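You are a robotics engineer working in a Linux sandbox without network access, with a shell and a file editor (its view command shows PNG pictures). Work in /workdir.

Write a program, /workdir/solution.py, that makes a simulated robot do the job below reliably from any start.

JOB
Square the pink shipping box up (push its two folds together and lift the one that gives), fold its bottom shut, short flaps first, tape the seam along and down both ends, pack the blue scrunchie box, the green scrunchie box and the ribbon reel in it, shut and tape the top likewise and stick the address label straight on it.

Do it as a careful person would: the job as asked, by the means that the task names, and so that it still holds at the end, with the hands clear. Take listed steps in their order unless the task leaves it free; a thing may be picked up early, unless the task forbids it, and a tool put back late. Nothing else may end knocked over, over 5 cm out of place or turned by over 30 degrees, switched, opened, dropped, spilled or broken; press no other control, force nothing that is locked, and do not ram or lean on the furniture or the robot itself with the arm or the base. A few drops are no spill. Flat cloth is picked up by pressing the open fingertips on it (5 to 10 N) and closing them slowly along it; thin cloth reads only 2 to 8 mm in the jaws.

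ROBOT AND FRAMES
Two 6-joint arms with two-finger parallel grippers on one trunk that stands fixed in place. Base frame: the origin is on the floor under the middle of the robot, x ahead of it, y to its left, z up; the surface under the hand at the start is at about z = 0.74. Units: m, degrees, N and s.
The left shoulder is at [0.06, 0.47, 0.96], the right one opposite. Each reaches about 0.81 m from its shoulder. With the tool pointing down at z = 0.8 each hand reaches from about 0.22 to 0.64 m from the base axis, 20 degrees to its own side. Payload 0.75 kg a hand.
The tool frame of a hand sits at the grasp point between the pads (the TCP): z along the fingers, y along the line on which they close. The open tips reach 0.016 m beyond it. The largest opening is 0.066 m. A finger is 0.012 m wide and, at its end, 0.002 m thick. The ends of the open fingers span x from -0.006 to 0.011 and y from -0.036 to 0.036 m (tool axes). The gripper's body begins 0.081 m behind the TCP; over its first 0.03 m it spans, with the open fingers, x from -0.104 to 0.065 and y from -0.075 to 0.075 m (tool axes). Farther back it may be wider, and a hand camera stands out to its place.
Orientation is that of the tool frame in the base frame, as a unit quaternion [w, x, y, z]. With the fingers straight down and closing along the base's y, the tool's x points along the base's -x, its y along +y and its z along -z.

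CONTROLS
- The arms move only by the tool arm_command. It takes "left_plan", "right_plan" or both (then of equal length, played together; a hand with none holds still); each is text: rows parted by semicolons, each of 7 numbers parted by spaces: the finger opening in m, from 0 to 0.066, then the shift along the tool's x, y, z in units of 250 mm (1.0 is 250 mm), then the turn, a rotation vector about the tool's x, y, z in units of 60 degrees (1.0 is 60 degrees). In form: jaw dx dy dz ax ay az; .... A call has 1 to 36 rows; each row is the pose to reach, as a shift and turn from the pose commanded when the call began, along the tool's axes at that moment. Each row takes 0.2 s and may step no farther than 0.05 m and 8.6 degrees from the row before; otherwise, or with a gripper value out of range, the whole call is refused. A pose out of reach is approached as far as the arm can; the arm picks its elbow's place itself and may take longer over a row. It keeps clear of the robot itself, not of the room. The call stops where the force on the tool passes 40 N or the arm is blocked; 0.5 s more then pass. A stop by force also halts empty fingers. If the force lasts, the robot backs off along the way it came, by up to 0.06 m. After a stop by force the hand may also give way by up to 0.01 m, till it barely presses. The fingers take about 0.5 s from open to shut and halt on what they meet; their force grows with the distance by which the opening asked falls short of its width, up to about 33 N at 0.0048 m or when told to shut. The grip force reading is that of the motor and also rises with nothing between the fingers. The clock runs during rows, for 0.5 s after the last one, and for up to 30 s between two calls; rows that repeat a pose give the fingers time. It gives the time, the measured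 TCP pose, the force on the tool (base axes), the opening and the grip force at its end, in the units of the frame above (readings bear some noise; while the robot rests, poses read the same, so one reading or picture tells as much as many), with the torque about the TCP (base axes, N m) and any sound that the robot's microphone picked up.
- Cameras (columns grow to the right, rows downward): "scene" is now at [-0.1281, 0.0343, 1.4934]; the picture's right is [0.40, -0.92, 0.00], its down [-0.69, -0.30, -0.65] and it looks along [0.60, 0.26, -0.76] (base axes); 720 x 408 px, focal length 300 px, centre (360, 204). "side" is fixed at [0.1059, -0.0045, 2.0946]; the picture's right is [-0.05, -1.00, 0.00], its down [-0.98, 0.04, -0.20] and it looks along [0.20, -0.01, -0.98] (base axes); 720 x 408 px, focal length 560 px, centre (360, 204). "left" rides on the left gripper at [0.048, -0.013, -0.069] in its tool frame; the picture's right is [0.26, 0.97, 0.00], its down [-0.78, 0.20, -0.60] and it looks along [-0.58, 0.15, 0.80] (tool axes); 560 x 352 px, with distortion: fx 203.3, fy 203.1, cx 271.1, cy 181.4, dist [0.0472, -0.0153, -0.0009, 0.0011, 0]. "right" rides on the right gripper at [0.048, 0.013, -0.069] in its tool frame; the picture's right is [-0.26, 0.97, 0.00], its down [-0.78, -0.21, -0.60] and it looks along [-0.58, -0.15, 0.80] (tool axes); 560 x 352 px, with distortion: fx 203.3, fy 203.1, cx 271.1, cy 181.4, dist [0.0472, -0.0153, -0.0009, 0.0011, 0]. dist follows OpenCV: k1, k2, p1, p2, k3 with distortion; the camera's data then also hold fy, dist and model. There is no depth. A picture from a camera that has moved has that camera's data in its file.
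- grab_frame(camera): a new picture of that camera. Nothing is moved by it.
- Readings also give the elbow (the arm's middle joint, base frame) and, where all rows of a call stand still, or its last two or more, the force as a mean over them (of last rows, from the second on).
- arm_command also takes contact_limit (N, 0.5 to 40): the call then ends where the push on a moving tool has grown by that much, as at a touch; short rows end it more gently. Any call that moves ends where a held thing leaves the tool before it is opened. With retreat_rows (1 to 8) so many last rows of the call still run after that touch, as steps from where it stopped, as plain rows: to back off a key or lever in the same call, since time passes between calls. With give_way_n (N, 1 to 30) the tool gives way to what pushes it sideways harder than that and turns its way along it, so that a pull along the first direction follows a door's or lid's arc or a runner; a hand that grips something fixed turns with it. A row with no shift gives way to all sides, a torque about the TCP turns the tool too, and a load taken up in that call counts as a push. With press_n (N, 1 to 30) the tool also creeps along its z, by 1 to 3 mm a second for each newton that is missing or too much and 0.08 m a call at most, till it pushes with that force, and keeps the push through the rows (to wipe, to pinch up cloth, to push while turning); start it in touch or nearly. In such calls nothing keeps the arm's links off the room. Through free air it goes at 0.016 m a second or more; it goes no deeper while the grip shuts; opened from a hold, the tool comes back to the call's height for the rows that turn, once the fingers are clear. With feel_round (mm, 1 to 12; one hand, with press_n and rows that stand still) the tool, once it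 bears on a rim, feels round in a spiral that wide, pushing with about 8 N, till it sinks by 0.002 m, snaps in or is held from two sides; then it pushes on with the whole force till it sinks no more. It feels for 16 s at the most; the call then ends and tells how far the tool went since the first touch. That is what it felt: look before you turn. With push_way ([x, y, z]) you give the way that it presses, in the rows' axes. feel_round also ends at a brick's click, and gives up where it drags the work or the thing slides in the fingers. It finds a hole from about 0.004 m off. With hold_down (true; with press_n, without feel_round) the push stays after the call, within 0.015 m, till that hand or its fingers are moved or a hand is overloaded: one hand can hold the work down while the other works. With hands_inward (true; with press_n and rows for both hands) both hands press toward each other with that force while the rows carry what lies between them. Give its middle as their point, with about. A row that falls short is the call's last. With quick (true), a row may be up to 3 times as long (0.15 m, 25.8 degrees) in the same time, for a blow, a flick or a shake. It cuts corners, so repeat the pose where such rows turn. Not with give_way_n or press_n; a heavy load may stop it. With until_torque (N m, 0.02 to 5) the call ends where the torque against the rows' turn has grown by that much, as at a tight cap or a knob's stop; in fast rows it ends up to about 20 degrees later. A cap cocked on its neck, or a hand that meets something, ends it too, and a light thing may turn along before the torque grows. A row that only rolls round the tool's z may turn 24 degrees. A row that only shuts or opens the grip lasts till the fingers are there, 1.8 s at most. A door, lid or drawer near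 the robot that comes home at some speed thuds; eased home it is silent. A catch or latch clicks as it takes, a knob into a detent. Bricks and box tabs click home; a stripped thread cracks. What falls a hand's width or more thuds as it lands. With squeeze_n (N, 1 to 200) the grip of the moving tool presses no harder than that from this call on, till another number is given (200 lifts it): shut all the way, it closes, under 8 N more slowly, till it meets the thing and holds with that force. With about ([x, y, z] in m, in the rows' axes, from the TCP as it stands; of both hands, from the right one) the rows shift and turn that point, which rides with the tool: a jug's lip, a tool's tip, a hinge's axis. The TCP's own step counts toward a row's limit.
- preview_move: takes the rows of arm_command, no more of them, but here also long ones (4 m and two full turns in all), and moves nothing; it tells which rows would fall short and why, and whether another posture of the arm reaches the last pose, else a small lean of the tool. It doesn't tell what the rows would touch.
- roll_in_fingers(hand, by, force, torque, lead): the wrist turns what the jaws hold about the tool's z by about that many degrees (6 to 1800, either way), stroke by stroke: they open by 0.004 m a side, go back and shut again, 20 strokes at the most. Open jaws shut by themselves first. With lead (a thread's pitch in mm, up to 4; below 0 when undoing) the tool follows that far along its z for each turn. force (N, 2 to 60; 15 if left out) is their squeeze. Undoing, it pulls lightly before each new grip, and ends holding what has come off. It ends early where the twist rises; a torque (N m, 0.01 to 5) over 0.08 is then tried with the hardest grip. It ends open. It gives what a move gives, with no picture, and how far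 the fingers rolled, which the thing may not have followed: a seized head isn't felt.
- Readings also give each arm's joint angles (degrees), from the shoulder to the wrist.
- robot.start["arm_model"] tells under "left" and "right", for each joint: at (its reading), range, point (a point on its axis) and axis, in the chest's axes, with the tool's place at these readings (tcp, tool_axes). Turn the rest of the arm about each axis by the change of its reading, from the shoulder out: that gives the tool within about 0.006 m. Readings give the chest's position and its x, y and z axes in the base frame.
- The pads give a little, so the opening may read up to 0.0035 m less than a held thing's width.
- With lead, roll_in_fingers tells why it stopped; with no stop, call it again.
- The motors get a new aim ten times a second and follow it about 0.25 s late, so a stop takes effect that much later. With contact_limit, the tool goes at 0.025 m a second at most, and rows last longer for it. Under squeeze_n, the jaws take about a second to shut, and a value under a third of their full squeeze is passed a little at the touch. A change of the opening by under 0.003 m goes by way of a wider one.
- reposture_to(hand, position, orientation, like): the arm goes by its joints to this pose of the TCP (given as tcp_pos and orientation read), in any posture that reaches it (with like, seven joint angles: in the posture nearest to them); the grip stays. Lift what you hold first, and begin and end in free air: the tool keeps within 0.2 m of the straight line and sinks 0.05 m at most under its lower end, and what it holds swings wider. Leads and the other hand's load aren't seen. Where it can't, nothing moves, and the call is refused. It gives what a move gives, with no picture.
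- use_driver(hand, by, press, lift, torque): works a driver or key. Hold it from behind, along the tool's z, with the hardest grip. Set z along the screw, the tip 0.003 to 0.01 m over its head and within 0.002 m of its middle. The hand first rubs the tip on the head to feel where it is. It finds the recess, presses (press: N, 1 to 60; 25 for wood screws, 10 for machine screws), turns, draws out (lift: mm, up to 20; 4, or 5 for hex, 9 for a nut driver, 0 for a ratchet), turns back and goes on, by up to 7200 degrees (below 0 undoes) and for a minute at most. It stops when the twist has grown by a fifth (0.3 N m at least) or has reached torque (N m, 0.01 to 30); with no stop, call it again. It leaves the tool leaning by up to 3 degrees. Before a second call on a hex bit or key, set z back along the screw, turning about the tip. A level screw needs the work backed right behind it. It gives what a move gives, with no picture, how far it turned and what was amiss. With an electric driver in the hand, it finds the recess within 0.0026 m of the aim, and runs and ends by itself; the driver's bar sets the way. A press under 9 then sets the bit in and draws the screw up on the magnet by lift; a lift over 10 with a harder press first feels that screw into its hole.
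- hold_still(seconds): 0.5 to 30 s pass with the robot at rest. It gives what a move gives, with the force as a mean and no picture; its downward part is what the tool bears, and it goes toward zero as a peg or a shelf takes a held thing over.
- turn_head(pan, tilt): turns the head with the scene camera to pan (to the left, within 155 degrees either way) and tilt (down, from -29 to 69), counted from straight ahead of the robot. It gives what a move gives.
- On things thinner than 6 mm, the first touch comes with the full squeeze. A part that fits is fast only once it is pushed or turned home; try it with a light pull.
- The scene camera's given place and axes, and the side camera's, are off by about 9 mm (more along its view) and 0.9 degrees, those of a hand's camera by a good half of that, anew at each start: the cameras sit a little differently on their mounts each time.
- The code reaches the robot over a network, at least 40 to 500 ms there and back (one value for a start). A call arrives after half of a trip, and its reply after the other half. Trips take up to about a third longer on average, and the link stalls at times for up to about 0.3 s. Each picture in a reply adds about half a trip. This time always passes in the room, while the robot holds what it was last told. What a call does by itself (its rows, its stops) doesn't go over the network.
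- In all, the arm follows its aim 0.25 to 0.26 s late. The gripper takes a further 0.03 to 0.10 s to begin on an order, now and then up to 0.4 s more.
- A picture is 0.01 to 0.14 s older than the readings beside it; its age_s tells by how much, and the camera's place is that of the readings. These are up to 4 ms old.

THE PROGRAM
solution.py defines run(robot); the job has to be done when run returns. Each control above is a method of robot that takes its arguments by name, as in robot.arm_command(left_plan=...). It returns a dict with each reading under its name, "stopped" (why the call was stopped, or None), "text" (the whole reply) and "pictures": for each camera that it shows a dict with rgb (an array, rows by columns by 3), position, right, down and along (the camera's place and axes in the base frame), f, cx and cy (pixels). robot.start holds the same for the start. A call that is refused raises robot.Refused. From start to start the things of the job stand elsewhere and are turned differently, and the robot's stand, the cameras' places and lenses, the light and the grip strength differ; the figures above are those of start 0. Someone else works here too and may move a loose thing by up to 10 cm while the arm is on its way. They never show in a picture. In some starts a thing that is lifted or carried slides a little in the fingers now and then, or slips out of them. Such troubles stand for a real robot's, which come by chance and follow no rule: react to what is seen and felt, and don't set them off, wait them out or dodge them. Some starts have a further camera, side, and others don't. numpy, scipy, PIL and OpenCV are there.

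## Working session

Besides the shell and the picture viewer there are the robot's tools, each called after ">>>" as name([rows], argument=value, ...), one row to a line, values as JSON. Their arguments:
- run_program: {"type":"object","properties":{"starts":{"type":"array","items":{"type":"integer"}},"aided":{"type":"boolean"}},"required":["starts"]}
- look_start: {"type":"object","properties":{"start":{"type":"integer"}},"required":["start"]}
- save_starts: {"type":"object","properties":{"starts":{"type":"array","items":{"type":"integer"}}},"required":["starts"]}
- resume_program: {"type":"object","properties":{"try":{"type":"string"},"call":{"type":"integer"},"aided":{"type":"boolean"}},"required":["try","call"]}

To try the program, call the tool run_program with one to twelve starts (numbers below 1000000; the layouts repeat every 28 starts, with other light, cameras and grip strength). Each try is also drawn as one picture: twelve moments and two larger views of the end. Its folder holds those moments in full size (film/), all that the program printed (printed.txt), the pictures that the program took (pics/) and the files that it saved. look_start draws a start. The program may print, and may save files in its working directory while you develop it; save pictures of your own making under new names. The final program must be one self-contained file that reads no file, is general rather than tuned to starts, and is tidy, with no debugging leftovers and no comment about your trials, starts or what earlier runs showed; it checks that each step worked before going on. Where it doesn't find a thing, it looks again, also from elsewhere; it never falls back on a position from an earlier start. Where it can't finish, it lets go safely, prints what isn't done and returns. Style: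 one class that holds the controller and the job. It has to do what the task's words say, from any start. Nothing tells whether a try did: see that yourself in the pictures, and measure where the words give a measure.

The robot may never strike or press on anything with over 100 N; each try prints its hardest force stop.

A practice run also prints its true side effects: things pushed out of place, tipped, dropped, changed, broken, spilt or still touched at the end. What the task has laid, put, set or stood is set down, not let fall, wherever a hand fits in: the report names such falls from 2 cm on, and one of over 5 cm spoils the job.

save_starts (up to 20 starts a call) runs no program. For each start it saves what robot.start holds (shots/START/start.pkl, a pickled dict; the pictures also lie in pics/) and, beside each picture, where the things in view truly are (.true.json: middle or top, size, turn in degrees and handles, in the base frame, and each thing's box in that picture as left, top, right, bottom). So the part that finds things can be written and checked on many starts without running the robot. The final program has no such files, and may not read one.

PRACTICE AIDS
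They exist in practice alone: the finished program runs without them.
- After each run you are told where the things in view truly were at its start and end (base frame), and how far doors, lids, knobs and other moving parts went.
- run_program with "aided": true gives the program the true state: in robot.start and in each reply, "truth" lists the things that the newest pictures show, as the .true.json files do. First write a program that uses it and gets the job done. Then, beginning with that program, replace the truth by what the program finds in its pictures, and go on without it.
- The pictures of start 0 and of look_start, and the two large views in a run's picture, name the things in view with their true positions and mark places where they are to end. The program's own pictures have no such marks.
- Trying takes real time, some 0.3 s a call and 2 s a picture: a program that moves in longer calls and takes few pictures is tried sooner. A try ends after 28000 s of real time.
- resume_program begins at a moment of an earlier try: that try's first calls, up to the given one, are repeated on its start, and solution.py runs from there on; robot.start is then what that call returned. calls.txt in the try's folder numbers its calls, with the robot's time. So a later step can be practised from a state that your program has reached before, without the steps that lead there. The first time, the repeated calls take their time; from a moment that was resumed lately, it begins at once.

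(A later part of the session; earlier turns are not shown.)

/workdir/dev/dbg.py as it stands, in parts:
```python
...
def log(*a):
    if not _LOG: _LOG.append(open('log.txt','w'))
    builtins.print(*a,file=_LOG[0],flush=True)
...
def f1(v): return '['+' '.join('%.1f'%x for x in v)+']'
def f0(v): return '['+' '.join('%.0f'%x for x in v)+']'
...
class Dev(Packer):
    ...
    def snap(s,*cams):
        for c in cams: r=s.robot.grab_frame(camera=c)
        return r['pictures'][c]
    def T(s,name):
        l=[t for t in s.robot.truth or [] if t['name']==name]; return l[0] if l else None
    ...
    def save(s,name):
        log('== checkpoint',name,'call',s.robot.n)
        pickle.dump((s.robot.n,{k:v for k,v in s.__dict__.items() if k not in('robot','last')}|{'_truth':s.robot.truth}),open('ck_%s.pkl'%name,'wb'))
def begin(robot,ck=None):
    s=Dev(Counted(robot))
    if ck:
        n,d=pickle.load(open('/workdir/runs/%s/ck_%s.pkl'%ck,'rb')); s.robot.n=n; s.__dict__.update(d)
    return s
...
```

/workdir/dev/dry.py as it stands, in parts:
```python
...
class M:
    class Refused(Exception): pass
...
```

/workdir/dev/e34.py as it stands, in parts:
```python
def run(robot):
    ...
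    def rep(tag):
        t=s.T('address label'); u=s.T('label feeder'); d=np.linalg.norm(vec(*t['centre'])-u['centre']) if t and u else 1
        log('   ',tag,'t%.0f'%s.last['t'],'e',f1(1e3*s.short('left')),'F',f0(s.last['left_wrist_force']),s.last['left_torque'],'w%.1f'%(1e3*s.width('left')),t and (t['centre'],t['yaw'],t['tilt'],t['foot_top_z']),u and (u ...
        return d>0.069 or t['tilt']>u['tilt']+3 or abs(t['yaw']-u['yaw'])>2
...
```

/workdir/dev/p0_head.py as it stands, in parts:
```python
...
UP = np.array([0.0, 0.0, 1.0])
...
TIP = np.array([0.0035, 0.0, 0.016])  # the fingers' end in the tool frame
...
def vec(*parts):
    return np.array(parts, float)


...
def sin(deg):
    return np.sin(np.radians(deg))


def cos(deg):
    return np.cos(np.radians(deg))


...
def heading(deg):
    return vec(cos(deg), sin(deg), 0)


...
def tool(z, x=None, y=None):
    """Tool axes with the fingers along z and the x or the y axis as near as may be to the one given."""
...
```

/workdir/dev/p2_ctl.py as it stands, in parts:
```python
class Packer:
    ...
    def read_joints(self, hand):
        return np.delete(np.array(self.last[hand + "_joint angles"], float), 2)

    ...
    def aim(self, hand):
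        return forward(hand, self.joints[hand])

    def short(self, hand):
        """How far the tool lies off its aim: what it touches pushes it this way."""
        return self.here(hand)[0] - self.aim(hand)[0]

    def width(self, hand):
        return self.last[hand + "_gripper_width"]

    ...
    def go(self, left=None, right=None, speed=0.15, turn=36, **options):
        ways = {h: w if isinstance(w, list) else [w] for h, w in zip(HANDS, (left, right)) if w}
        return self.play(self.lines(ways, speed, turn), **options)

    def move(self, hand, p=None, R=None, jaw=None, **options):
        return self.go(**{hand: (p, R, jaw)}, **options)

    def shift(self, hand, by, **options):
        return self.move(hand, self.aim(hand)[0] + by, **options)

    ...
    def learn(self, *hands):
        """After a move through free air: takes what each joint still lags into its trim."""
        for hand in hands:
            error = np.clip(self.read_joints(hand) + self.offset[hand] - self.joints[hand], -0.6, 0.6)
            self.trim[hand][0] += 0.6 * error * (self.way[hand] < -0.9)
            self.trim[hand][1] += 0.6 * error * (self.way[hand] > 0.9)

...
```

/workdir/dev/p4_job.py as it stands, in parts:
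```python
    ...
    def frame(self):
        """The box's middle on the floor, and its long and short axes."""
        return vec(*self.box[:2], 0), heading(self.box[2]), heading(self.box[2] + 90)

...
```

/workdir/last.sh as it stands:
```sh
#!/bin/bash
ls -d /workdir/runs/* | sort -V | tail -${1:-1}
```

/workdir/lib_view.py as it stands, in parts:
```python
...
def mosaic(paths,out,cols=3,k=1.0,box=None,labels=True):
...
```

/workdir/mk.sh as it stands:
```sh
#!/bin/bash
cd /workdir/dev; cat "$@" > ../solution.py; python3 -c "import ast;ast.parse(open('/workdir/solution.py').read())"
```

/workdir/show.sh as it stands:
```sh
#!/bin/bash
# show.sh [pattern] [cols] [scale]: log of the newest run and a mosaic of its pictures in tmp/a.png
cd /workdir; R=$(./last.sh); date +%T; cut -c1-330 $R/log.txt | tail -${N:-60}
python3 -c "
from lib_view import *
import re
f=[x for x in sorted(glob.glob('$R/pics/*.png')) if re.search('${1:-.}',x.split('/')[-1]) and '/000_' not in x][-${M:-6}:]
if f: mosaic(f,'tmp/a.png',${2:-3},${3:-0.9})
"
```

>>> resume_program(try="050_start3", call=287, aided=true)

```text
start 3: the program ran to its end; ended at 579 s after 7 calls; force stops 1, the hardest at 40 N; side effects: order label is still touched; picture: runs/059_start3/film.png
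truly, at the start (base frame, m): pink shipping box middle [0.402, 0.024, 0.742], turned -85.0 degrees; scrunchie box middle [0.341, 0.204, 0.757], turned -80.0 degrees; pink shipping box inside top [0.36, 0.02, 0.818], turned -85.0 degrees; scrunchie box middle [0.426, 0.267, 0.757], turned -85.0 degrees; ribbon reel middle [0.524, 0.184, 0.753], turned -153.0 degrees; address label middle [0.596, 0.204, 0.816], turned -77.0 degrees; pink shipping box left bottom flap middle [0.317, 0.047, 0.748], turned to 0.0 degrees (shut 90.0, open 0.0); pink shipping box front bottom flap middle [0.316, 0.017, 0.742], turned to 0.0 degrees (shut 90.0, open 0.0); pink shipping box back bottom flap middle [0.328, -0.133, 0.751], turned to 0.0 degrees (shut 90.0, open 0.0); pink shipping box left wall middle [0.399, 0.054, 0.748], turned to 2.0 degrees (shut 90.0, open 0.0); pink shipping box back wall middle [0.414, -0.126, 0.751], turned to 178.0 degrees (shut 90.0, open 0.0); pink shipping box left top flap middle [0.481, 0.06, 0.748], turned to 0.0 degrees (shut 90.0, open 0.0); pink shipping box front top flap middle [0.488, 0.031, 0.742], turned to 0.0 degrees (shut 90.0, open 0.0); pink shipping box back top flap middle [0.5, -0.119, 0.751], turned to 0.0 degrees (shut 90.0, open 0.0); label feeder middle [0.647, 0.216, 0.777], turned -77.0 degrees; yellow rag middle [0.543, 0.608, 0.863], its own corners [[0.454, 0.68, 0.863], [0.472, 0.523, 0.863], [0.628, 0.538, 0.866], [0.611, 0.694, 0.863]], 100% lying open
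truly, at the end (base frame, m): pink shipping box middle [0.42, -0.114, 0.79], turned -64.0 degrees; address label middle [0.565, 0.2, 0.818], turned -80.0 degrees; label feeder middle [0.618, 0.209, 0.777], turned -80.0 degrees; tissue paper pack middle [0.807, 0.217, 0.754], turned -94.0 degrees; red tape gun middle [0.459, -0.41, 0.769], turned 10.0 degrees; pink shipping box right top flap middle [0.382, -0.213, 0.834], turned to 90.0 degrees (shut 90.0, open 0.0); pink shipping box right wall middle [0.4, -0.247, 0.79], turned to 87.4 degrees (shut 90.0, open 0.0); pink shipping box left wall middle [0.305, -0.055, 0.79], turned to 87.4 degrees (shut 90.0, open 0.0); desk lamp switch middle [0.773, 0.433, 0.882], slid to -0.0 (shut 0.0, open 0.002); pink shipping box left top flap middle [0.324, -0.088, 0.834], turned to 90.0 degrees (shut 90.0, open 0.0); pink shipping box front top flap middle [0.386, -0.131, 0.838], turned to 90.3 degrees (shut 90.0, open 0.0); pink shipping box back top flap middle [0.319, -0.171, 0.838], turned to 89.9 degrees (shut 90.0, open 0.0); shipping box leaflet middle [0.759, -0.101, 0.873], turned -95.0 degrees; bridge pillar middle [0.442, -0.672, 0.756], turned -90.0 degrees; small gear middle [0.367, -0.672, 0.762], turned -90.0 degrees; bridge pillar middle [0.502, -0.672, 0.756], turned -90.0 degrees
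truly, parts that move: pink shipping box left bottom flap turns from 90 (shut) to 0 (open) degrees: 0 at the start, 0 to 0 on the way, 0 at the end; pink shipping box front bottom flap turns from 90 (shut) to 0 (open) degrees: 0 at the start, 0 to 0 on the way, 0 at the end; pink shipping box back bottom flap turns from 90 (shut) to 0 (open) degrees: 0 at the start, 0 to 0 on the way, 0 at the end; pink shipping box left wall turns from 90 (shut) to 0 (open) degrees: 2 at the start, 2 to 87.4 on the way, 87.4 at the end; pink shipping box back wall turns from 90 (shut) to 0 (open) degrees: 178 at the start, 178 to 178 on the way, 178 at the end; pink shipping box left top flap turns from 90 (shut) to 0 (open) degrees: 0 at the start, 0 to 90 on the way, 90 at the end; pink shipping box front top flap turns from 90 (shut) to 0 (open) degrees: 0 at the start, 0 to 90.3 on the way, 90.3 at the end; pink shipping box back top flap turns from 90 (shut) to 0 (open) degrees: 0 at the start, 0 to 89.9 on the way, 89.9 at the end
```

```bash
cd /workdir; ./show.sh 'left|scene' 3 1.0
```

```text
17:08:43
    gripped t574 e [0.2 -1.5 1.2] F [-12 7 8] [-0.04, 0.02, -0.32] w0.0 ([0.596, 0.204, 0.817], -77.0, 0, [0.815, 0.82]) ([0.647, 0.216, 0.777], -77.0, 0) 0.066 []
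    tug t576 e [-6.5 -5.1 1.1] F [-21 9 10] [-0.08, -0.31, 0.68] w0.3 ([0.57, 0.196, 0.817], -77.0, 0, [0.815, 0.82]) ([0.622, 0.207, 0.777], -77.0, 0) 0.067 []
    rest t577 e [0.8 -2.7 1.6] F [11 -9 -10] [0.03, -0.25, -0.22] w0.0 ([0.571, 0.195, 0.818], -77.0, 0, [0.815, 0.82]) ([0.623, 0.207, 0.777], -77.0, 0) 0.067 []
#293 t578 l [0.538 0.192 0.821] e [-4.6 3.4 2.8] [1.0 2.8 0.0] F [0 2 -2] w0.1 q [49 48 98 73 -62 54]
   >> stopped in row 3 (left hand): the force on the tool passed its limit at 40 N (the readings are from after the stop); the commanded pose is now the measured one
    flick t578 e [-0.4 0.9 0.3] F [0 2 -2] [-0.09, -0.18, 0.09] w0.1 ([0.565, 0.2, 0.818], -80.0, 0, [0.815, 0.821]) ([0.618, 0.209, 0.777], -80.0, 0) 0.068 ['stopped in row 3 (left hand): the force ']
== checkpoint b call 294
```

```bash
cd /workdir/dev
cat > e36.py <<'E'
def run(robot):
    s=begin(robot,('057_start3','b')); s.verbose=False
    s.box=vec(.351,-.1475,-64); c,e,n=s.frame(); top=0.841; C=c-0.033*n+top*UP
    def P(al,up,pitch,slip=14):
        d=heading(-64+slip); R=tool(d*cos(pitch)-UP*sin(pitch),y=-UP); return C+al*e+up*UP-R@(TIP+vec(0,0,0.006)),R
    def rep(tag):
        t=s.T('address label'); q=t and vec(*t['centre'])-C
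        log('   ',tag,'t%.0f'%s.last['t'],'e',f1(1e3*s.short('left')),f1(1e3*s.short('right')),'w%.1f'%(1e3*s.width('left')),t and (f0(1e3*vec(q@e,q@n,q[2])),t['yaw'],t['tilt'],t['foot_top_z']),f0(s.read_joints('left')),[l[:40] for l in s.last['text'].split('\n') if 'heard' in l or 'stopped' in l])
    s.shift('left',0.04*UP)
    s.go(left=[P(-0.012,0.07,25)],speed=0.12); s.learn('left'); s.snap('left'); rep('above'); s.save('a')
    for al,up,pitch in((-0.008,0.03,30),(-0.008,0.02,30),(-0.009,0.012,30),(-0.01,0.005,32),(-0.01,0.0,35),(-0.01,-0.004,35)):
        s.go(left=[P(al,up,pitch)],speed=0.03); rep(up)
    s.snap('left'); s.save('b')
    s.go(left=[(*P(-0.01,0.003,35),0.008)],speed=0.03); rep('open')
    p,R=s.aim('left')
    for k in(0.005,0.01,0.02,0.04):
        s.move('left',p-k*R[:,2],speed=0.03); rep('back')
        if k in(0.01,0.04): s.snap('left')
    s.save('c')
    s.snap('scene')
E
../mk.sh p0_head.py p2_ctl.py p4_job.py dbg.py e36.py; python3 dry.py 057_start3 b | tail -3; cat ../tmp/log.txt | cut -c1-200 | head -4
```

```text
dry ok, t 15
   >> 
   >> 
    above t5 e [-1.4 -4.4 9.4] [2.5 1.3 5.7] w0.0 ('[-222 328 32]', -91.0, 5, [0.868, 0.879]) [76 37 84 77 -22 23] []
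== checkpoint a call 305
```

>>> resume_program(try="057_start3", call=302, aided=true)

```text
start 3: the program ran to its end; ended at 609 s after 18 calls; force stops 0; side effects: none; picture: runs/060_start3/film.png
truly, at the start (base frame, m): pink shipping box middle [0.402, 0.024, 0.742], turned -85.0 degrees; scrunchie box middle [0.341, 0.204, 0.757], turned -80.0 degrees; pink shipping box inside top [0.36, 0.02, 0.818], turned -85.0 degrees; scrunchie box middle [0.426, 0.267, 0.757], turned -85.0 degrees; ribbon reel middle [0.524, 0.184, 0.753], turned -153.0 degrees; address label middle [0.596, 0.204, 0.816], turned -77.0 degrees; pink shipping box left bottom flap middle [0.317, 0.047, 0.748], turned to 0.0 degrees (shut 90.0, open 0.0); pink shipping box front bottom flap middle [0.316, 0.017, 0.742], turned to 0.0 degrees (shut 90.0, open 0.0); pink shipping box back bottom flap middle [0.328, -0.133, 0.751], turned to 0.0 degrees (shut 90.0, open 0.0); pink shipping box left wall middle [0.399, 0.054, 0.748], turned to 2.0 degrees (shut 90.0, open 0.0); pink shipping box back wall middle [0.414, -0.126, 0.751], turned to 178.0 degrees (shut 90.0, open 0.0); pink shipping box left top flap middle [0.481, 0.06, 0.748], turned to 0.0 degrees (shut 90.0, open 0.0); pink shipping box front top flap middle [0.488, 0.031, 0.742], turned to 0.0 degrees (shut 90.0, open 0.0); pink shipping box back top flap middle [0.5, -0.119, 0.751], turned to 0.0 degrees (shut 90.0, open 0.0); label feeder middle [0.647, 0.216, 0.777], turned -77.0 degrees; yellow rag middle [0.543, 0.608, 0.863], its own corners [[0.454, 0.68, 0.863], [0.472, 0.523, 0.863], [0.628, 0.538, 0.866], [0.611, 0.694, 0.863]], 100% lying open
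truly, at the end (base frame, m): pink shipping box middle [0.419, -0.112, 0.79], turned -67.0 degrees; address label middle [0.315, -0.156, 0.84], turned -156.0 degrees; pink shipping box left top flap middle [0.324, -0.081, 0.834], turned to 89.9 degrees (shut 90.0, open 0.0); pink shipping box back top flap middle [0.316, -0.163, 0.838], turned to 89.9 degrees (shut 90.0, open 0.0); pink shipping box front top flap middle [0.384, -0.127, 0.838], turned to 90.2 degrees (shut 90.0, open 0.0); pink shipping box back wall middle [0.28, -0.178, 0.79], turned to 92.6 degrees (shut 90.0, open 0.0); pink shipping box left wall middle [0.308, -0.047, 0.79], turned to 87.4 degrees (shut 90.0, open 0.0); pink shipping box right top flap middle [0.375, -0.209, 0.834], turned to 89.9 degrees (shut 90.0, open 0.0); pink shipping box right wall middle [0.392, -0.243, 0.79], turned to 87.4 degrees (shut 90.0, open 0.0); red tape gun middle [0.459, -0.41, 0.769], turned 10.0 degrees; bridge pillar middle [0.442, -0.672, 0.756], turned -90.0 degrees; small gear middle [0.367, -0.672, 0.762], turned -90.0 degrees; bridge pillar middle [0.502, -0.672, 0.756], turned -90.0 degrees; thrust collar middle [0.287, -0.692, 0.745], turned -90.0 degrees; large gear middle [0.387, -0.777, 0.762], turned -90.0 degrees
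truly, parts that move: pink shipping box left bottom flap turns from 90 (shut) to 0 (open) degrees: 0 at the start, 0 to 0 on the way, 0 at the end; pink shipping box front bottom flap turns from 90 (shut) to 0 (open) degrees: 0 at the start, 0 to 0 on the way, 0 at the end; pink shipping box back bottom flap turns from 90 (shut) to 0 (open) degrees: 0 at the start, 0 to 0 on the way, 0 at the end; pink shipping box left wall turns from 90 (shut) to 0 (open) degrees: 2 at the start, 2 to 87.4 on the way, 87.4 at the end; pink shipping box back wall turns from 90 (shut) to 0 (open) degrees: 178 at the start, 92.6 to 178 on the way, 92.6 at the end; pink shipping box left top flap turns from 90 (shut) to 0 (open) degrees: 0 at the start, 0 to 90 on the way, 89.9 at the end; pink shipping box front top flap turns from 90 (shut) to 0 (open) degrees: 0 at the start, 0 to 90.3 on the way, 90.2 at the end; pink shipping box back top flap turns from 90 (shut) to 0 (open) degrees: 0 at the start, 0 to 89.9 on the way, 89.9 at the end
```

```bash
cd /workdir; ./show.sh 'left|scene' 3 1.0
```

```text
17:12:21
    above t592 e [0.1 0.8 0.1] [7.4 -161.4 131.4] w0.0 ('[-3 -3 60]', -153.0, 31, [0.881, 0.92]) [75 38 84 77 -22 23] []
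== checkpoint a call 305
    0.03 t595 e [-1.8 0.3 0.2] [7.4 -161.4 131.8] w0.0 ('[-0 -5 20]', -152.0, 34, [0.84, 0.882]) [75 42 81 86 -20 15] []
    0.02 t596 e [-1.2 -0.5 0.4] [7.4 -161.4 131.9] w0.0 ('[3 -4 13]', -153.0, 23, [0.84, 0.868]) [75 43 81 82 -20 19] []
    0.012 t598 e [1.0 -0.2 0.2] [7.4 -161.4 132.0] w0.0 ('[3 -2 9]', -152.0, 13, [0.84, 0.86]) [75 44 81 80 -21 21] []
    0.005 t599 e [-1.4 -0.7 0.8] [7.4 -161.4 132.1] w0.0 ('[0 -4 6]', -152.0, 8, [0.84, 0.854]) [75 44 80 86 -20 15] []
    0.0 t600 e [-1.1 -1.9 5.6] [7.4 -161.4 132.2] w0.0 ('[3 -4 6]', -152.0, 8, [0.84, 0.855]) [74 44 78 100 -19 1] []
    -0.004 t601 e [-0.5 -3.0 9.6] [7.4 -161.4 132.2] w0.0 ('[3 -4 6]', -152.0, 8, [0.84, 0.855]) [74 45 78 99 -19 2] []
== checkpoint b call 312
    open t603 e [0.2 -2.7 4.5] [7.4 -161.4 132.3] w8.1 ('[0 -4 7]', -153.0, 0, [0.84, 0.856]) [74 44 78 101 -19 0] []
    back t604 e [0.8 -0.9 1.7] [7.1 -161.6 132.3] w8.1 ('[-5 -3 7]', -155.0, 0, [0.84, 0.856]) [75 44 79 100 -20 1] []
    back t605 e [0.6 -1.8 1.8] [7.1 -161.6 132.3] w8.1 ('[-8 -3 8]', -156.0, 0, [0.84, 0.859]) [75 43 80 100 -20 2] []
    back t607 e [0.2 -0.8 2.1] [7.1 -161.6 132.4] w8.1 ('[-8 -3 6]', -156.0, 0, [0.84, 0.855]) [75 41 83 97 -20 5] []
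    back t608 e [0.4 -1.1 1.4] [7.1 -161.6 132.5] w8.1 ('[-8 -3 -1]', -156.0, 0, [0.84, 0.841]) [76 37 87 95 -20 7] []
== checkpoint c call 319
```

```bash
cd /workdir; cat dev/e26.py | head -20; grep -n . runs/050_start3/calls.txt | sed -n 276,288p | cut -c1-150
```

```text
def run(robot):
    s=begin(robot,('049_start3','h')); s.verbose=True
    s.box=vec(.342,-.1325,-65); c,e,n=s.frame()
    s.swing('right',s.joints['right']+vec(0,-10,-10,0,0,0))
    s.jump('right',c+0.17*e+0.92*UP,tool(-e*cos(65)-UP*sin(65),x=e)); s.snap('right')
    s.shift('left',0.06*UP-0.1*e)
    s.jump('left',c-0.17*e+0.92*UP,tool(e*cos(65)-UP*sin(65),x=-e)); s.snap('left')
    L=vec(.596,.204,.816); f=heading(13); a=heading(103)
    R=tool(f*cos(20)-UP*sin(20),x=-a)
    p=L-0.02*f-R@TIP
    s.jump('left',p-0.08*R[:,2]+0.06*UP,R,raised=True)
    s.go(left=[(p-0.04*f,R,0.02)]); s.learn('left'); s.snap('left','side'); s.save('a')
    s.move('left',p,speed=0.04); s.snap('left')
    s.grip('left',0); s.snap('left')
    def rep(tag):
        s.snap('side'); t=s.T('address label'); log(tag,t)
    rep('gripped')
    s.shift('left',-0.02*f,speed=0.03); rep('20')
    s.shift('left',-0.04*f+0.01*UP,speed=0.03); rep('60'); s.snap('left')
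    s.shift('left',-0.04*f+0.06*UP,speed=0.05); rep('up'); s.snap('left','scene'); s.save('b')
276:276 558.0 s grab_frame
277:277 558.4 s grab_frame
278:278 560.2 s arm_command
279:279 563.3 s reposture_to
280:280 563.5 s grab_frame
281:281 565.3 s arm_command
282:282 567.4 s reposture_to
283:283 567.7 s grab_frame
284:284 570.7 s reposture_to
285:285 572.4 s arm_command
286:286 572.7 s grab_frame
287:287 573.1 s grab_frame
288:288 575.3 s arm_command
```

View /workdir/tmp/a.png

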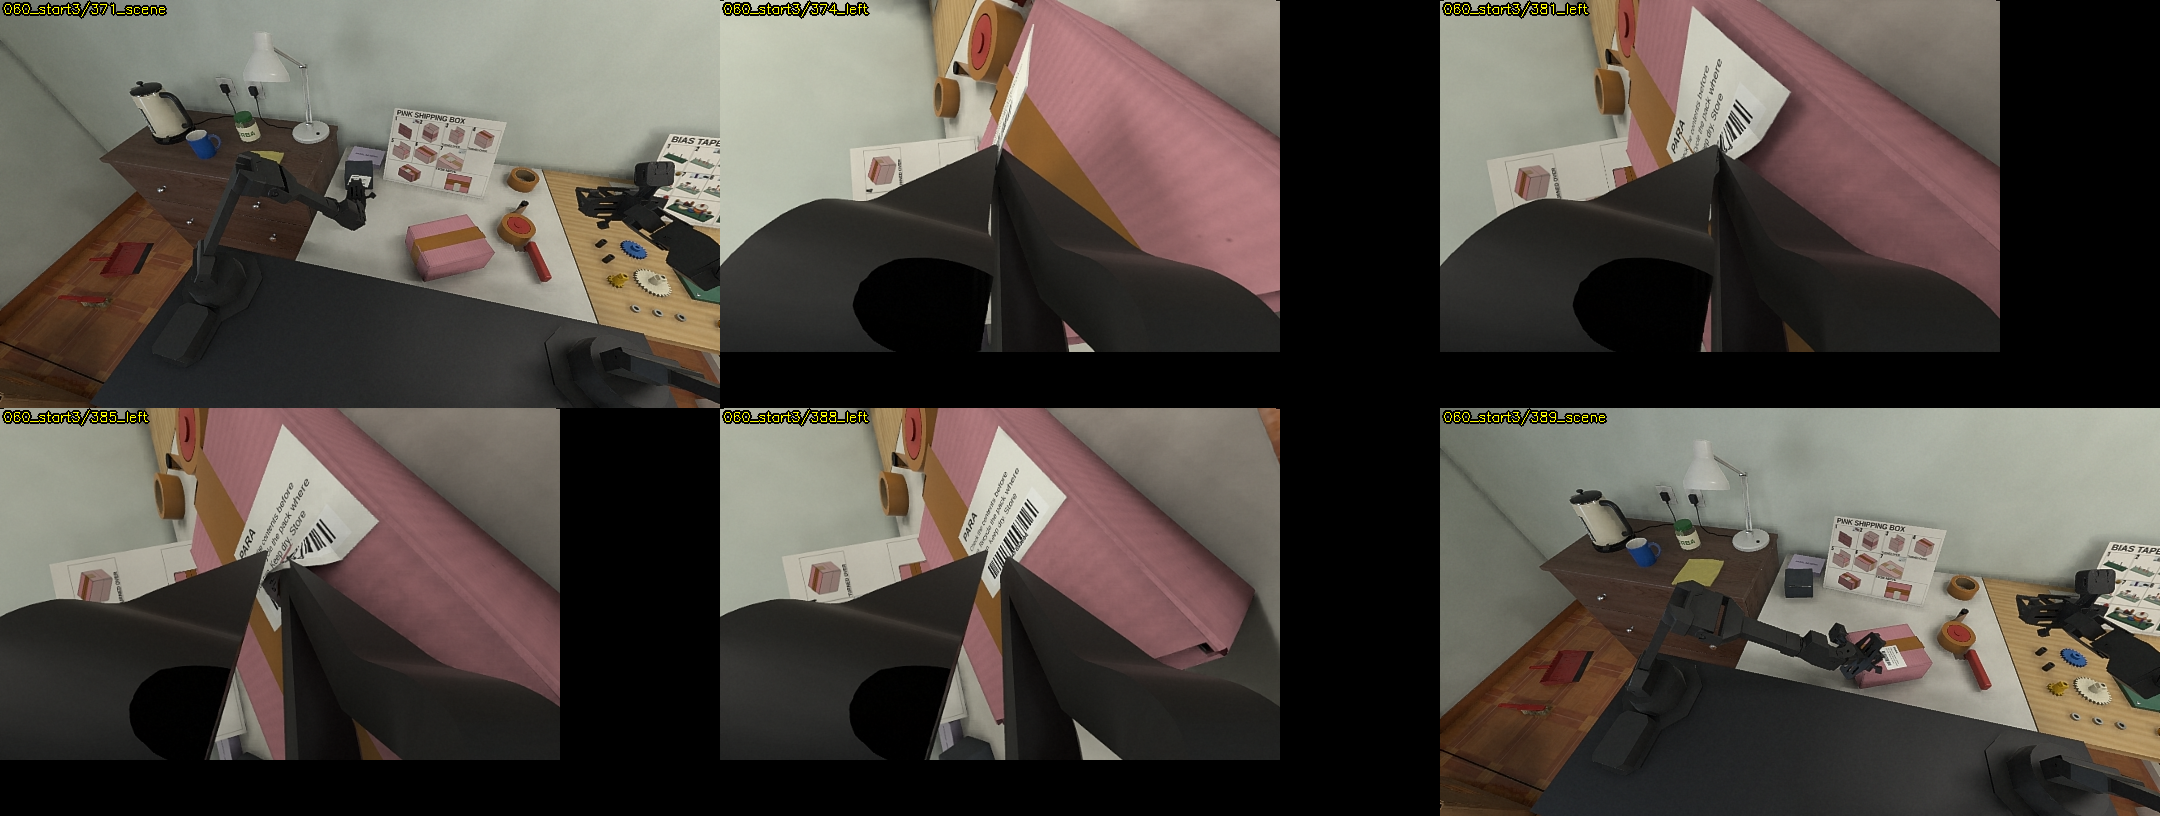

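```bash
cd /workdir; python3 -c "
from lib_view import *
mosaic(['runs/050_start3/pics/342_side.png','runs/050_start3/pics/352_side.png','runs/050_start3/pics/366_scene.png','runs/051_start3/pics/354_side.png'],'tmp/a.png',2,0.9)
"; sed -n 276,290p runs/060_start3/calls.txt; cat runs/050_start3/printed.txt | head -20; cat runs/060_start3/printed.txt | head
```

```text
276 558.0 s grab_frame
277 558.4 s grab_frame
278 560.2 s arm_command
279 563.3 s reposture_to
280 563.5 s grab_frame
281 565.3 s arm_command
282 567.4 s reposture_to
283 567.7 s grab_frame
284 570.7 s reposture_to
285 572.4 s arm_command
286 572.7 s grab_frame
287 570.5 s grab_frame
288 570.9 s grab_frame
289 573.0 s arm_command
290 574.4 s arm_command
```

View /workdir/tmp/a.png

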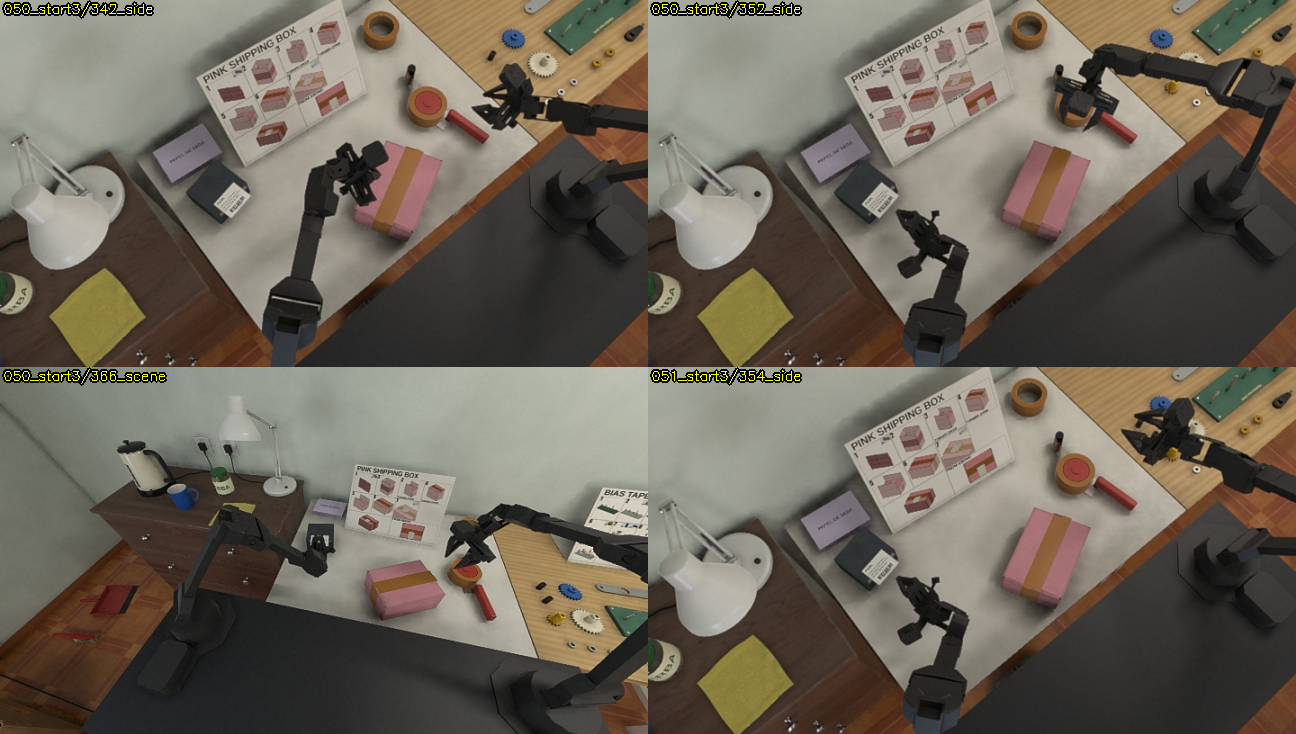

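```bash
cd /workdir
cat dev/layouts.py; cd dev; python3 layouts.py; ls -la ../tmp/*.png
```

```text
import json,glob,numpy as np,cv2
def things(i):
    out={}
    for f in glob.glob('/workdir/shots/%d/pics/*.true.json'%i):
        d=json.load(open(f)); d=d if isinstance(d,list) else d.get('things',d)
        for t in d:
            k=t['name']+(str(t['centre']) if t['name']=='scrunchie box' else '')
            out[k]=t
    return list(out.values())
if __name__=='__main__':
    S=330; tiles=[]
    for i in range(28):
        im=np.full((int(0.75*S),int(1.15*S),3),255,np.uint8)
        px=lambda p:(int((0.45-p[1])*S),int((0.9-p[0])*S))
        def rect(c,sz,yaw,col):
            e=np.array([np.cos(np.radians(yaw)),np.sin(np.radians(yaw))]);n=np.array([-e[1],e[0]])
            P=[np.array(c[:2])+a*e*sz[0]/2+b*n*sz[1]/2 for a,b in((1,1),(1,-1),(-1,-1),(-1,1))]
            cv2.polylines(im,[np.array([px(p) for p in P])],True,col,1,cv2.LINE_AA)
        for x in(0.2,0.4,0.6,0.8): cv2.line(im,px((x,1)),px((x,-1)),(225,225,225))
        for y in(-.6,-.4,-0.2,0,0.2,.4): cv2.line(im,px((0,y)),px((1,y)),(225,225,225) if y else (150,150,150))
        for t in things(i):
            n=t['name']
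            if n=='pink shipping box':
                e=np.array([np.cos(np.radians(t['yaw'])),np.sin(np.radians(t['yaw']))])
                rect(np.array(t['centre'][:2])+0.075*e,(0.36,0.246),t['yaw'],(200,0,255))
            elif 'size' in t and 'centre' in t and 'yaw' in t:
                col={'scrunchie box':(0,150,0),'ribbon reel':(150,0,100),'red tape gun':(0,0,255),'address label':(255,0,0)}.get(n,(80,80,80))
                rect(t['centre'],t['size'],t['yaw'],col)
        cv2.putText(im,str(i),(3,15),0,0.55,(0,0,0),2); cv2.rectangle(im,(0,0),im.shape[1::-1],(0,0,0),2)
        tiles.append(im)
    tiles+= [tiles[0]*0]*2
    cv2.imwrite('/workdir/tmp/a.png',np.vstack([np.hstack(tiles[k:k+5]) for k in range(0,30,5)]))
-rw-r--r-- 1 agent agent 523541 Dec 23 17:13 ../tmp/a.png
-rw-r--r-- 1 agent agent 571621 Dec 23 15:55 ../tmp/b.png
-rw-r--r-- 1 agent agent 512519 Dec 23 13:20 ../tmp/c.png
```

View /workdir/tmp/a.png

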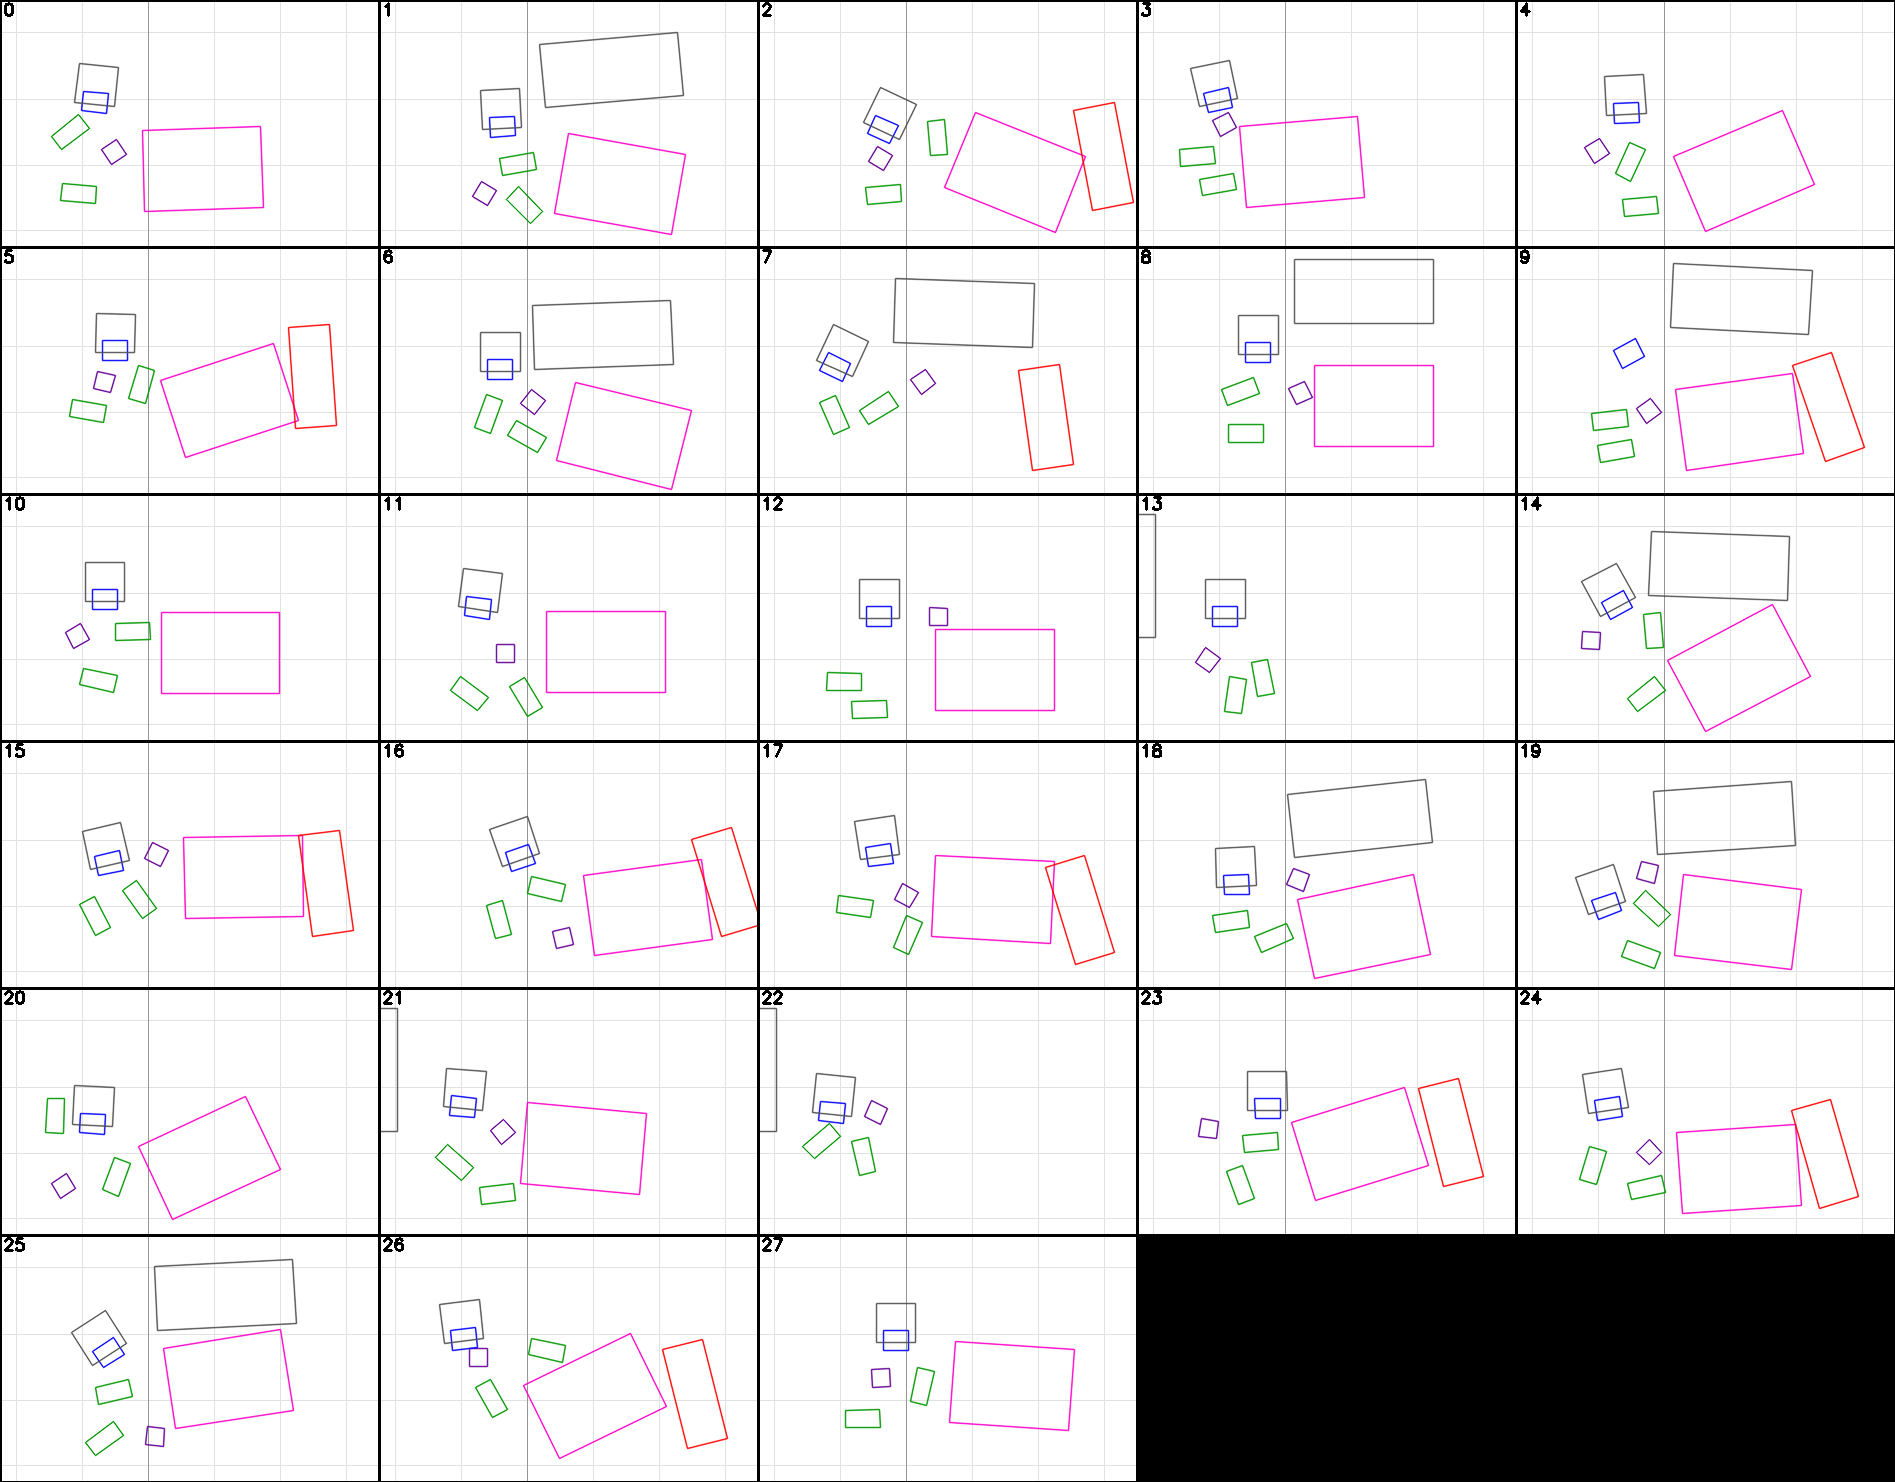

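```bash
cd /workdir/dev; cat e7.py e10.py e23.py e24.py e25.py
```

```text
N0=33
def run(robot):
    s=begin(robot,('015_start3','b')); s.robot.n=N0
    for h in HANDS:
        s.joints[h]=s.read_joints(h)+s.offset[h]
    s.sent['right']=s.command_for('right',s.joints['right'],s.way['right'])
    e=heading(-86); n=np.cross(UP,e)
    s.shift('left',0.12*UP-0.01*e,speed=0.1)
    s.jump('left',vec(0.33,0.25,1.0),tool(-UP,x=vec(-1,0,0)))
    z=unit((n*cos(60)-e*sin(60))*cos(28)-UP*sin(28)); R=tool(z,y=UP)
    g=vec(0.325,-0.125,0.813)-0.018*n+0.0*e+0.003*UP
    s.move('right',vec(0.36,-0.28,0.98),jaw=0.055)
    s.jump('right',g-0.05*z+0.1*UP,R)
    s.move('right',g-0.05*z-0.008*UP); s.snap('right'); s.move('right',g,speed=0.06); s.snap('right'); 
    s.grip('right',0); s.snap('side'); s.info('gripped')
    s.shift('right',0.10*UP); s.info('lifted'); s.snap('scene','side')
    s.save('a')
    Rd=tool(-UP*cos(60)-e*sin(60),y=n)
    p=vec(0.46,-0.10,TABLE+0.246-0.02+0.03)
    s.go(right=[(s.aim('right')[0]+0.06*UP,),(p,Rd)],turn=25); s.snap('side'); s.info('hanging')
    s.shift('right',-0.032*UP,speed=0.04); s.info('down')
    s.grip('right',0.03); s.info('open'); s.shift('right',-0.06*Rd[:,2]); s.snap('right','scene','side'); s.info('free')
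    s.save('b')
def run(robot):
    s=begin(robot,('021_start3','b')); s.verbose=False
    s.snap('side')
    b=s.T('pink shipping box'); e=heading(b['yaw']); n=np.cross(UP,e); c=vec(*b['centre'])
    def wall():
        for nm in('left wall','right wall','back wall'):
            w=s.T('pink shipping box '+nm)
            if w: return w['now'] if nm!='back wall' else 180-w['now']
    t=lambda th: cos(th)*e+sin(th)*n
    m=c+0.075*t(26.8); m[2]=0.962
    def P(th,jaw=None,dz=0):
        R=tool(-UP,x=-t(th))
        return (m-0.105*e+dz*UP,tool(-UP*cos(20)+t(th)*sin(20),x=-t(th)),jaw),(m+0.105*e+dz*UP,R,jaw)
    def seq(ps,speed=0.08,**k): return s.go(left=[p[0] for p in ps],right=[p[1] for p in ps],speed=speed,**k)
    def rep(tag): s.info('%s short %s %s w %.1f %.1f'%(tag,f0(s.short('left')*1e3),f0(s.short('right')*1e3),s.width('left')*1e3,s.width('right')*1e3))
    s.shift('right',0.08*UP)
    a,b=P(27,0.03,0.055)
    s.jump('left',*a[:2]); s.jump('right',*b[:2]); seq([P(27,0.03,0.05)]); s.snap('left','right')
    seq([P(27,0.03)]); seq([P(27,0.0)]); seq([P(27,0.0)]); s.snap('side'); rep('gripped')
    s.save('a')
    now=27; m[:2]=0.40,-0.035
    for th in(90,110,130,145):
        seq([P(x) for x in np.linspace(now,th,4)[1:]],turn=30); rep('to %d'%th)
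        if th==145: s.snap('scene','side')
        now=th-50
        seq([P(x) for x in np.linspace(th,now,3)[1:]],turn=30); rep('   back')
        s.play({h:[(s.joints[h],0.04)]*3 for h in HANDS}); rep('   free')
        if th<145: s.play({h:[(s.joints[h],0.0)]*3 for h in HANDS})
    seq([P(now,None,0.06)]); s.snap('scene','side'); rep('up')
    s.save('b')
def pinch(side,c,yaw,roll,gap):
    e,n=heading(yaw),heading(yaw+90)
    d=-UP*cos(roll)+n*sin(roll)
    phi=(28 if roll<90 else 40)*cos(roll)
    R=tool(side*e*cos(phi)+d*sin(phi),x=d)
    return c-side*e*(0.1055+0.0055*abs(sin(phi))+gap)-R@TIP,R,OPEN
def run(robot):
    s=begin(robot,('046_start3','h')); s.verbose=True
    s.shift('left',0.06*UP)
    p,R=s.gun_home; v=heading(11+90)
    lifted=s.reach('right',p+0.12*UP,turned(-20*v)@R,vec(0,0,0,0,-1e6,0))
    above=s.reach('right',*s.gun_pose(0.1335,0.97,8))
    s.swing('right',above,vec(lifted[0],*above[1:]),lifted)
    s.go(right=[(p+0.02*UP,R),(p+0.001*UP,)],speed=0.06)
    s.info('down','side')
    s.carried['right']=None
    s.grip('right',0.05)
    s.go(right=[(p-0.05*R[:,2],),(p-0.06*R[:,2]+0.1*UP,turned(-15*v)@R)])
    s.true_box(); s.info('back'); s.save('a')
    c,e,n=s.frame(); c[2]=0.9145-0.065; yaw=s.box[2]
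    P=lambda c,yaw,roll,gap:[pinch(k,c,yaw,roll,gap) for k in(1,-1)]
    for h,q in zip(HANDS,P(c+0.04*UP,yaw,0,0.05)): s.jump(h,*q[:2],raised=True)
    s.both([P(c,yaw,0,0.03),P(c,yaw,0,0.01)],speed=0.08); s.learn(*HANDS)
    s.both([P(c,yaw,0,-0.009)],speed=0.03); s.note('pinched'); s.save('b')
    s.both([P(c+0.03*UP,yaw,0,-0.009)],speed=0.06); s.note('lifted')
    m=vec(.36,-.12,.92)
    s.both([P(m,-80,0,-0.009)],speed=0.08); s.note('up')
    s.both([P(m,-80,r,-0.009) for r in range(10,91,10)],speed=0.08,turn=30); s.note('90'); s.snap('scene')
    s.both([P(m,-80,r,-0.009) for r in range(100,181,10)],speed=0.08,turn=30); s.note('180')
    g=vec(.335,-.06,TABLE+0.065)
    s.both([P(g+0.025*UP,-90,180,-0.009)],speed=0.08); s.note('over'); s.snap('scene')
    s.both([P(g-0.002*UP,-90,180,-0.009)],speed=0.03); s.note('down')
    s.both([P(g,-90,180,0.02),P(g+0.08*UP,-90,180,0.06)],speed=0.06); s.note('free'); s.snap('scene'); s.true_box(); log(s.box); s.save('c')
def lean_to(m,lean): return tool(-UP*cos(lean)-m*sin(lean),x=m)
def run(robot):
    s=begin(robot,('047_start3','c')); s.verbose=True
    def rep(tag):
        s.snap('side'); log('  ',tag,[(t['name'][:6],t['centre'],t['yaw'],t['tilt']) for t in s.robot.truth if t['name'] in('scrunchie box','ribbon reel','pink shipping box')])
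    s.box=vec(.3495,-.0605,-91.7); c,e,n=s.frame()
    s.shift('right',vec(0,-0.06,0.05))
    s.shift('left',vec(0,0.04,0.08))
    first=True
    for at,m,lean,off,h,spot,tilt,floor in ((vec(.338,.217,0),heading(100),30,.023,.034,(.04,.034),15,.748),(vec(.426,.267,0),heading(95),30,.023,.034,(-.028,.034),-7,.748),(vec(.524,.184,0),heading(140),28,0,.027,(0,.028),4,.782)):
        R=lean_to(m,lean); tip=at-off*m+(TABLE+h-0.014)*UP; p=tip-R@TIP
        if first: s.jump('left',p+0.12*UP,R); first=False
        else: s.move('left',p+0.12*UP,R)
        s.go(left=[(p+0.04*UP,R,OPEN)]); s.learn('left'); s.snap('left')
        s.move('left',p,speed=0.06); s.grip('left',0)
        B=turned(tilt*-n); Rp=B@lean_to(-n,lean)
        B=B if (Rp[:,2]@e)*tilt>=0 else turned(tilt*n); Rp=B@lean_to(-n,lean)
        q=c+spot[0]*e+spot[1]*n+(floor+h-0.014+0.026*abs(sin(tilt))+0.003)*UP-Rp@TIP
        hi=q.copy(); hi[2]=0.97
        Rh=turned(turn_of(B)*0+15*np.cross(e,UP)*1)@Rp
        Rh=Rh if Rh[:,2]@e>Rp[:,2]@e else turned(-15*np.cross(e,UP))@Rp
        s.go(left=[(p+0.05*UP,),(vec(p[0],p[1],0.97),),(hi,Rh)],speed=0.12); s.snap('left')
        s.go(left=[(vec(q[0],q[1],0.9),Rp)],speed=0.06); s.learn('left')
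        s.go(left=[(q+0.02*UP,)],speed=0.05)
        s.go(left=[(q,)],speed=0.03); rep('down'); s.snap('scene')
        s.grip('left',0.061); rep('open')
        s.go(left=[(vec(q[0],q[1],0.9),),(hi,Rh),(hi+vec(0.02,0.15,0),)],speed=0.08); rep('out')
    s.snap('scene'); s.save('a')
def run(robot):
    s=begin(robot,('048_start3','a')); s.verbose=False
    s.box=vec(.344,-.058,-90.7); s.snap('side')
    s.fold_short_flaps(0.838,130); s.note('short'); s.save('a'); s.snap('scene')
    s.fold_long_flaps(0.838); s.snap('scene','side'); s.note('shut'); s.save('b')
    b=s.T('pink shipping box')
    if b: log(b['centre'],b['yaw']); s.box=vec(*(vec(*b['centre'])-0.0765*heading(b['yaw']+90))[:2],b['yaw']+1.3)
    if os.environ.get('DRY'): s.box=vec(.353,-.15,-62)
    s.take_gun(vec(.449,-.413,0),11); s.save('c')
    s.tape_seam(0.838); s.return_gun(); s.snap('scene','side'); s.note('end'); s.save('h')
```

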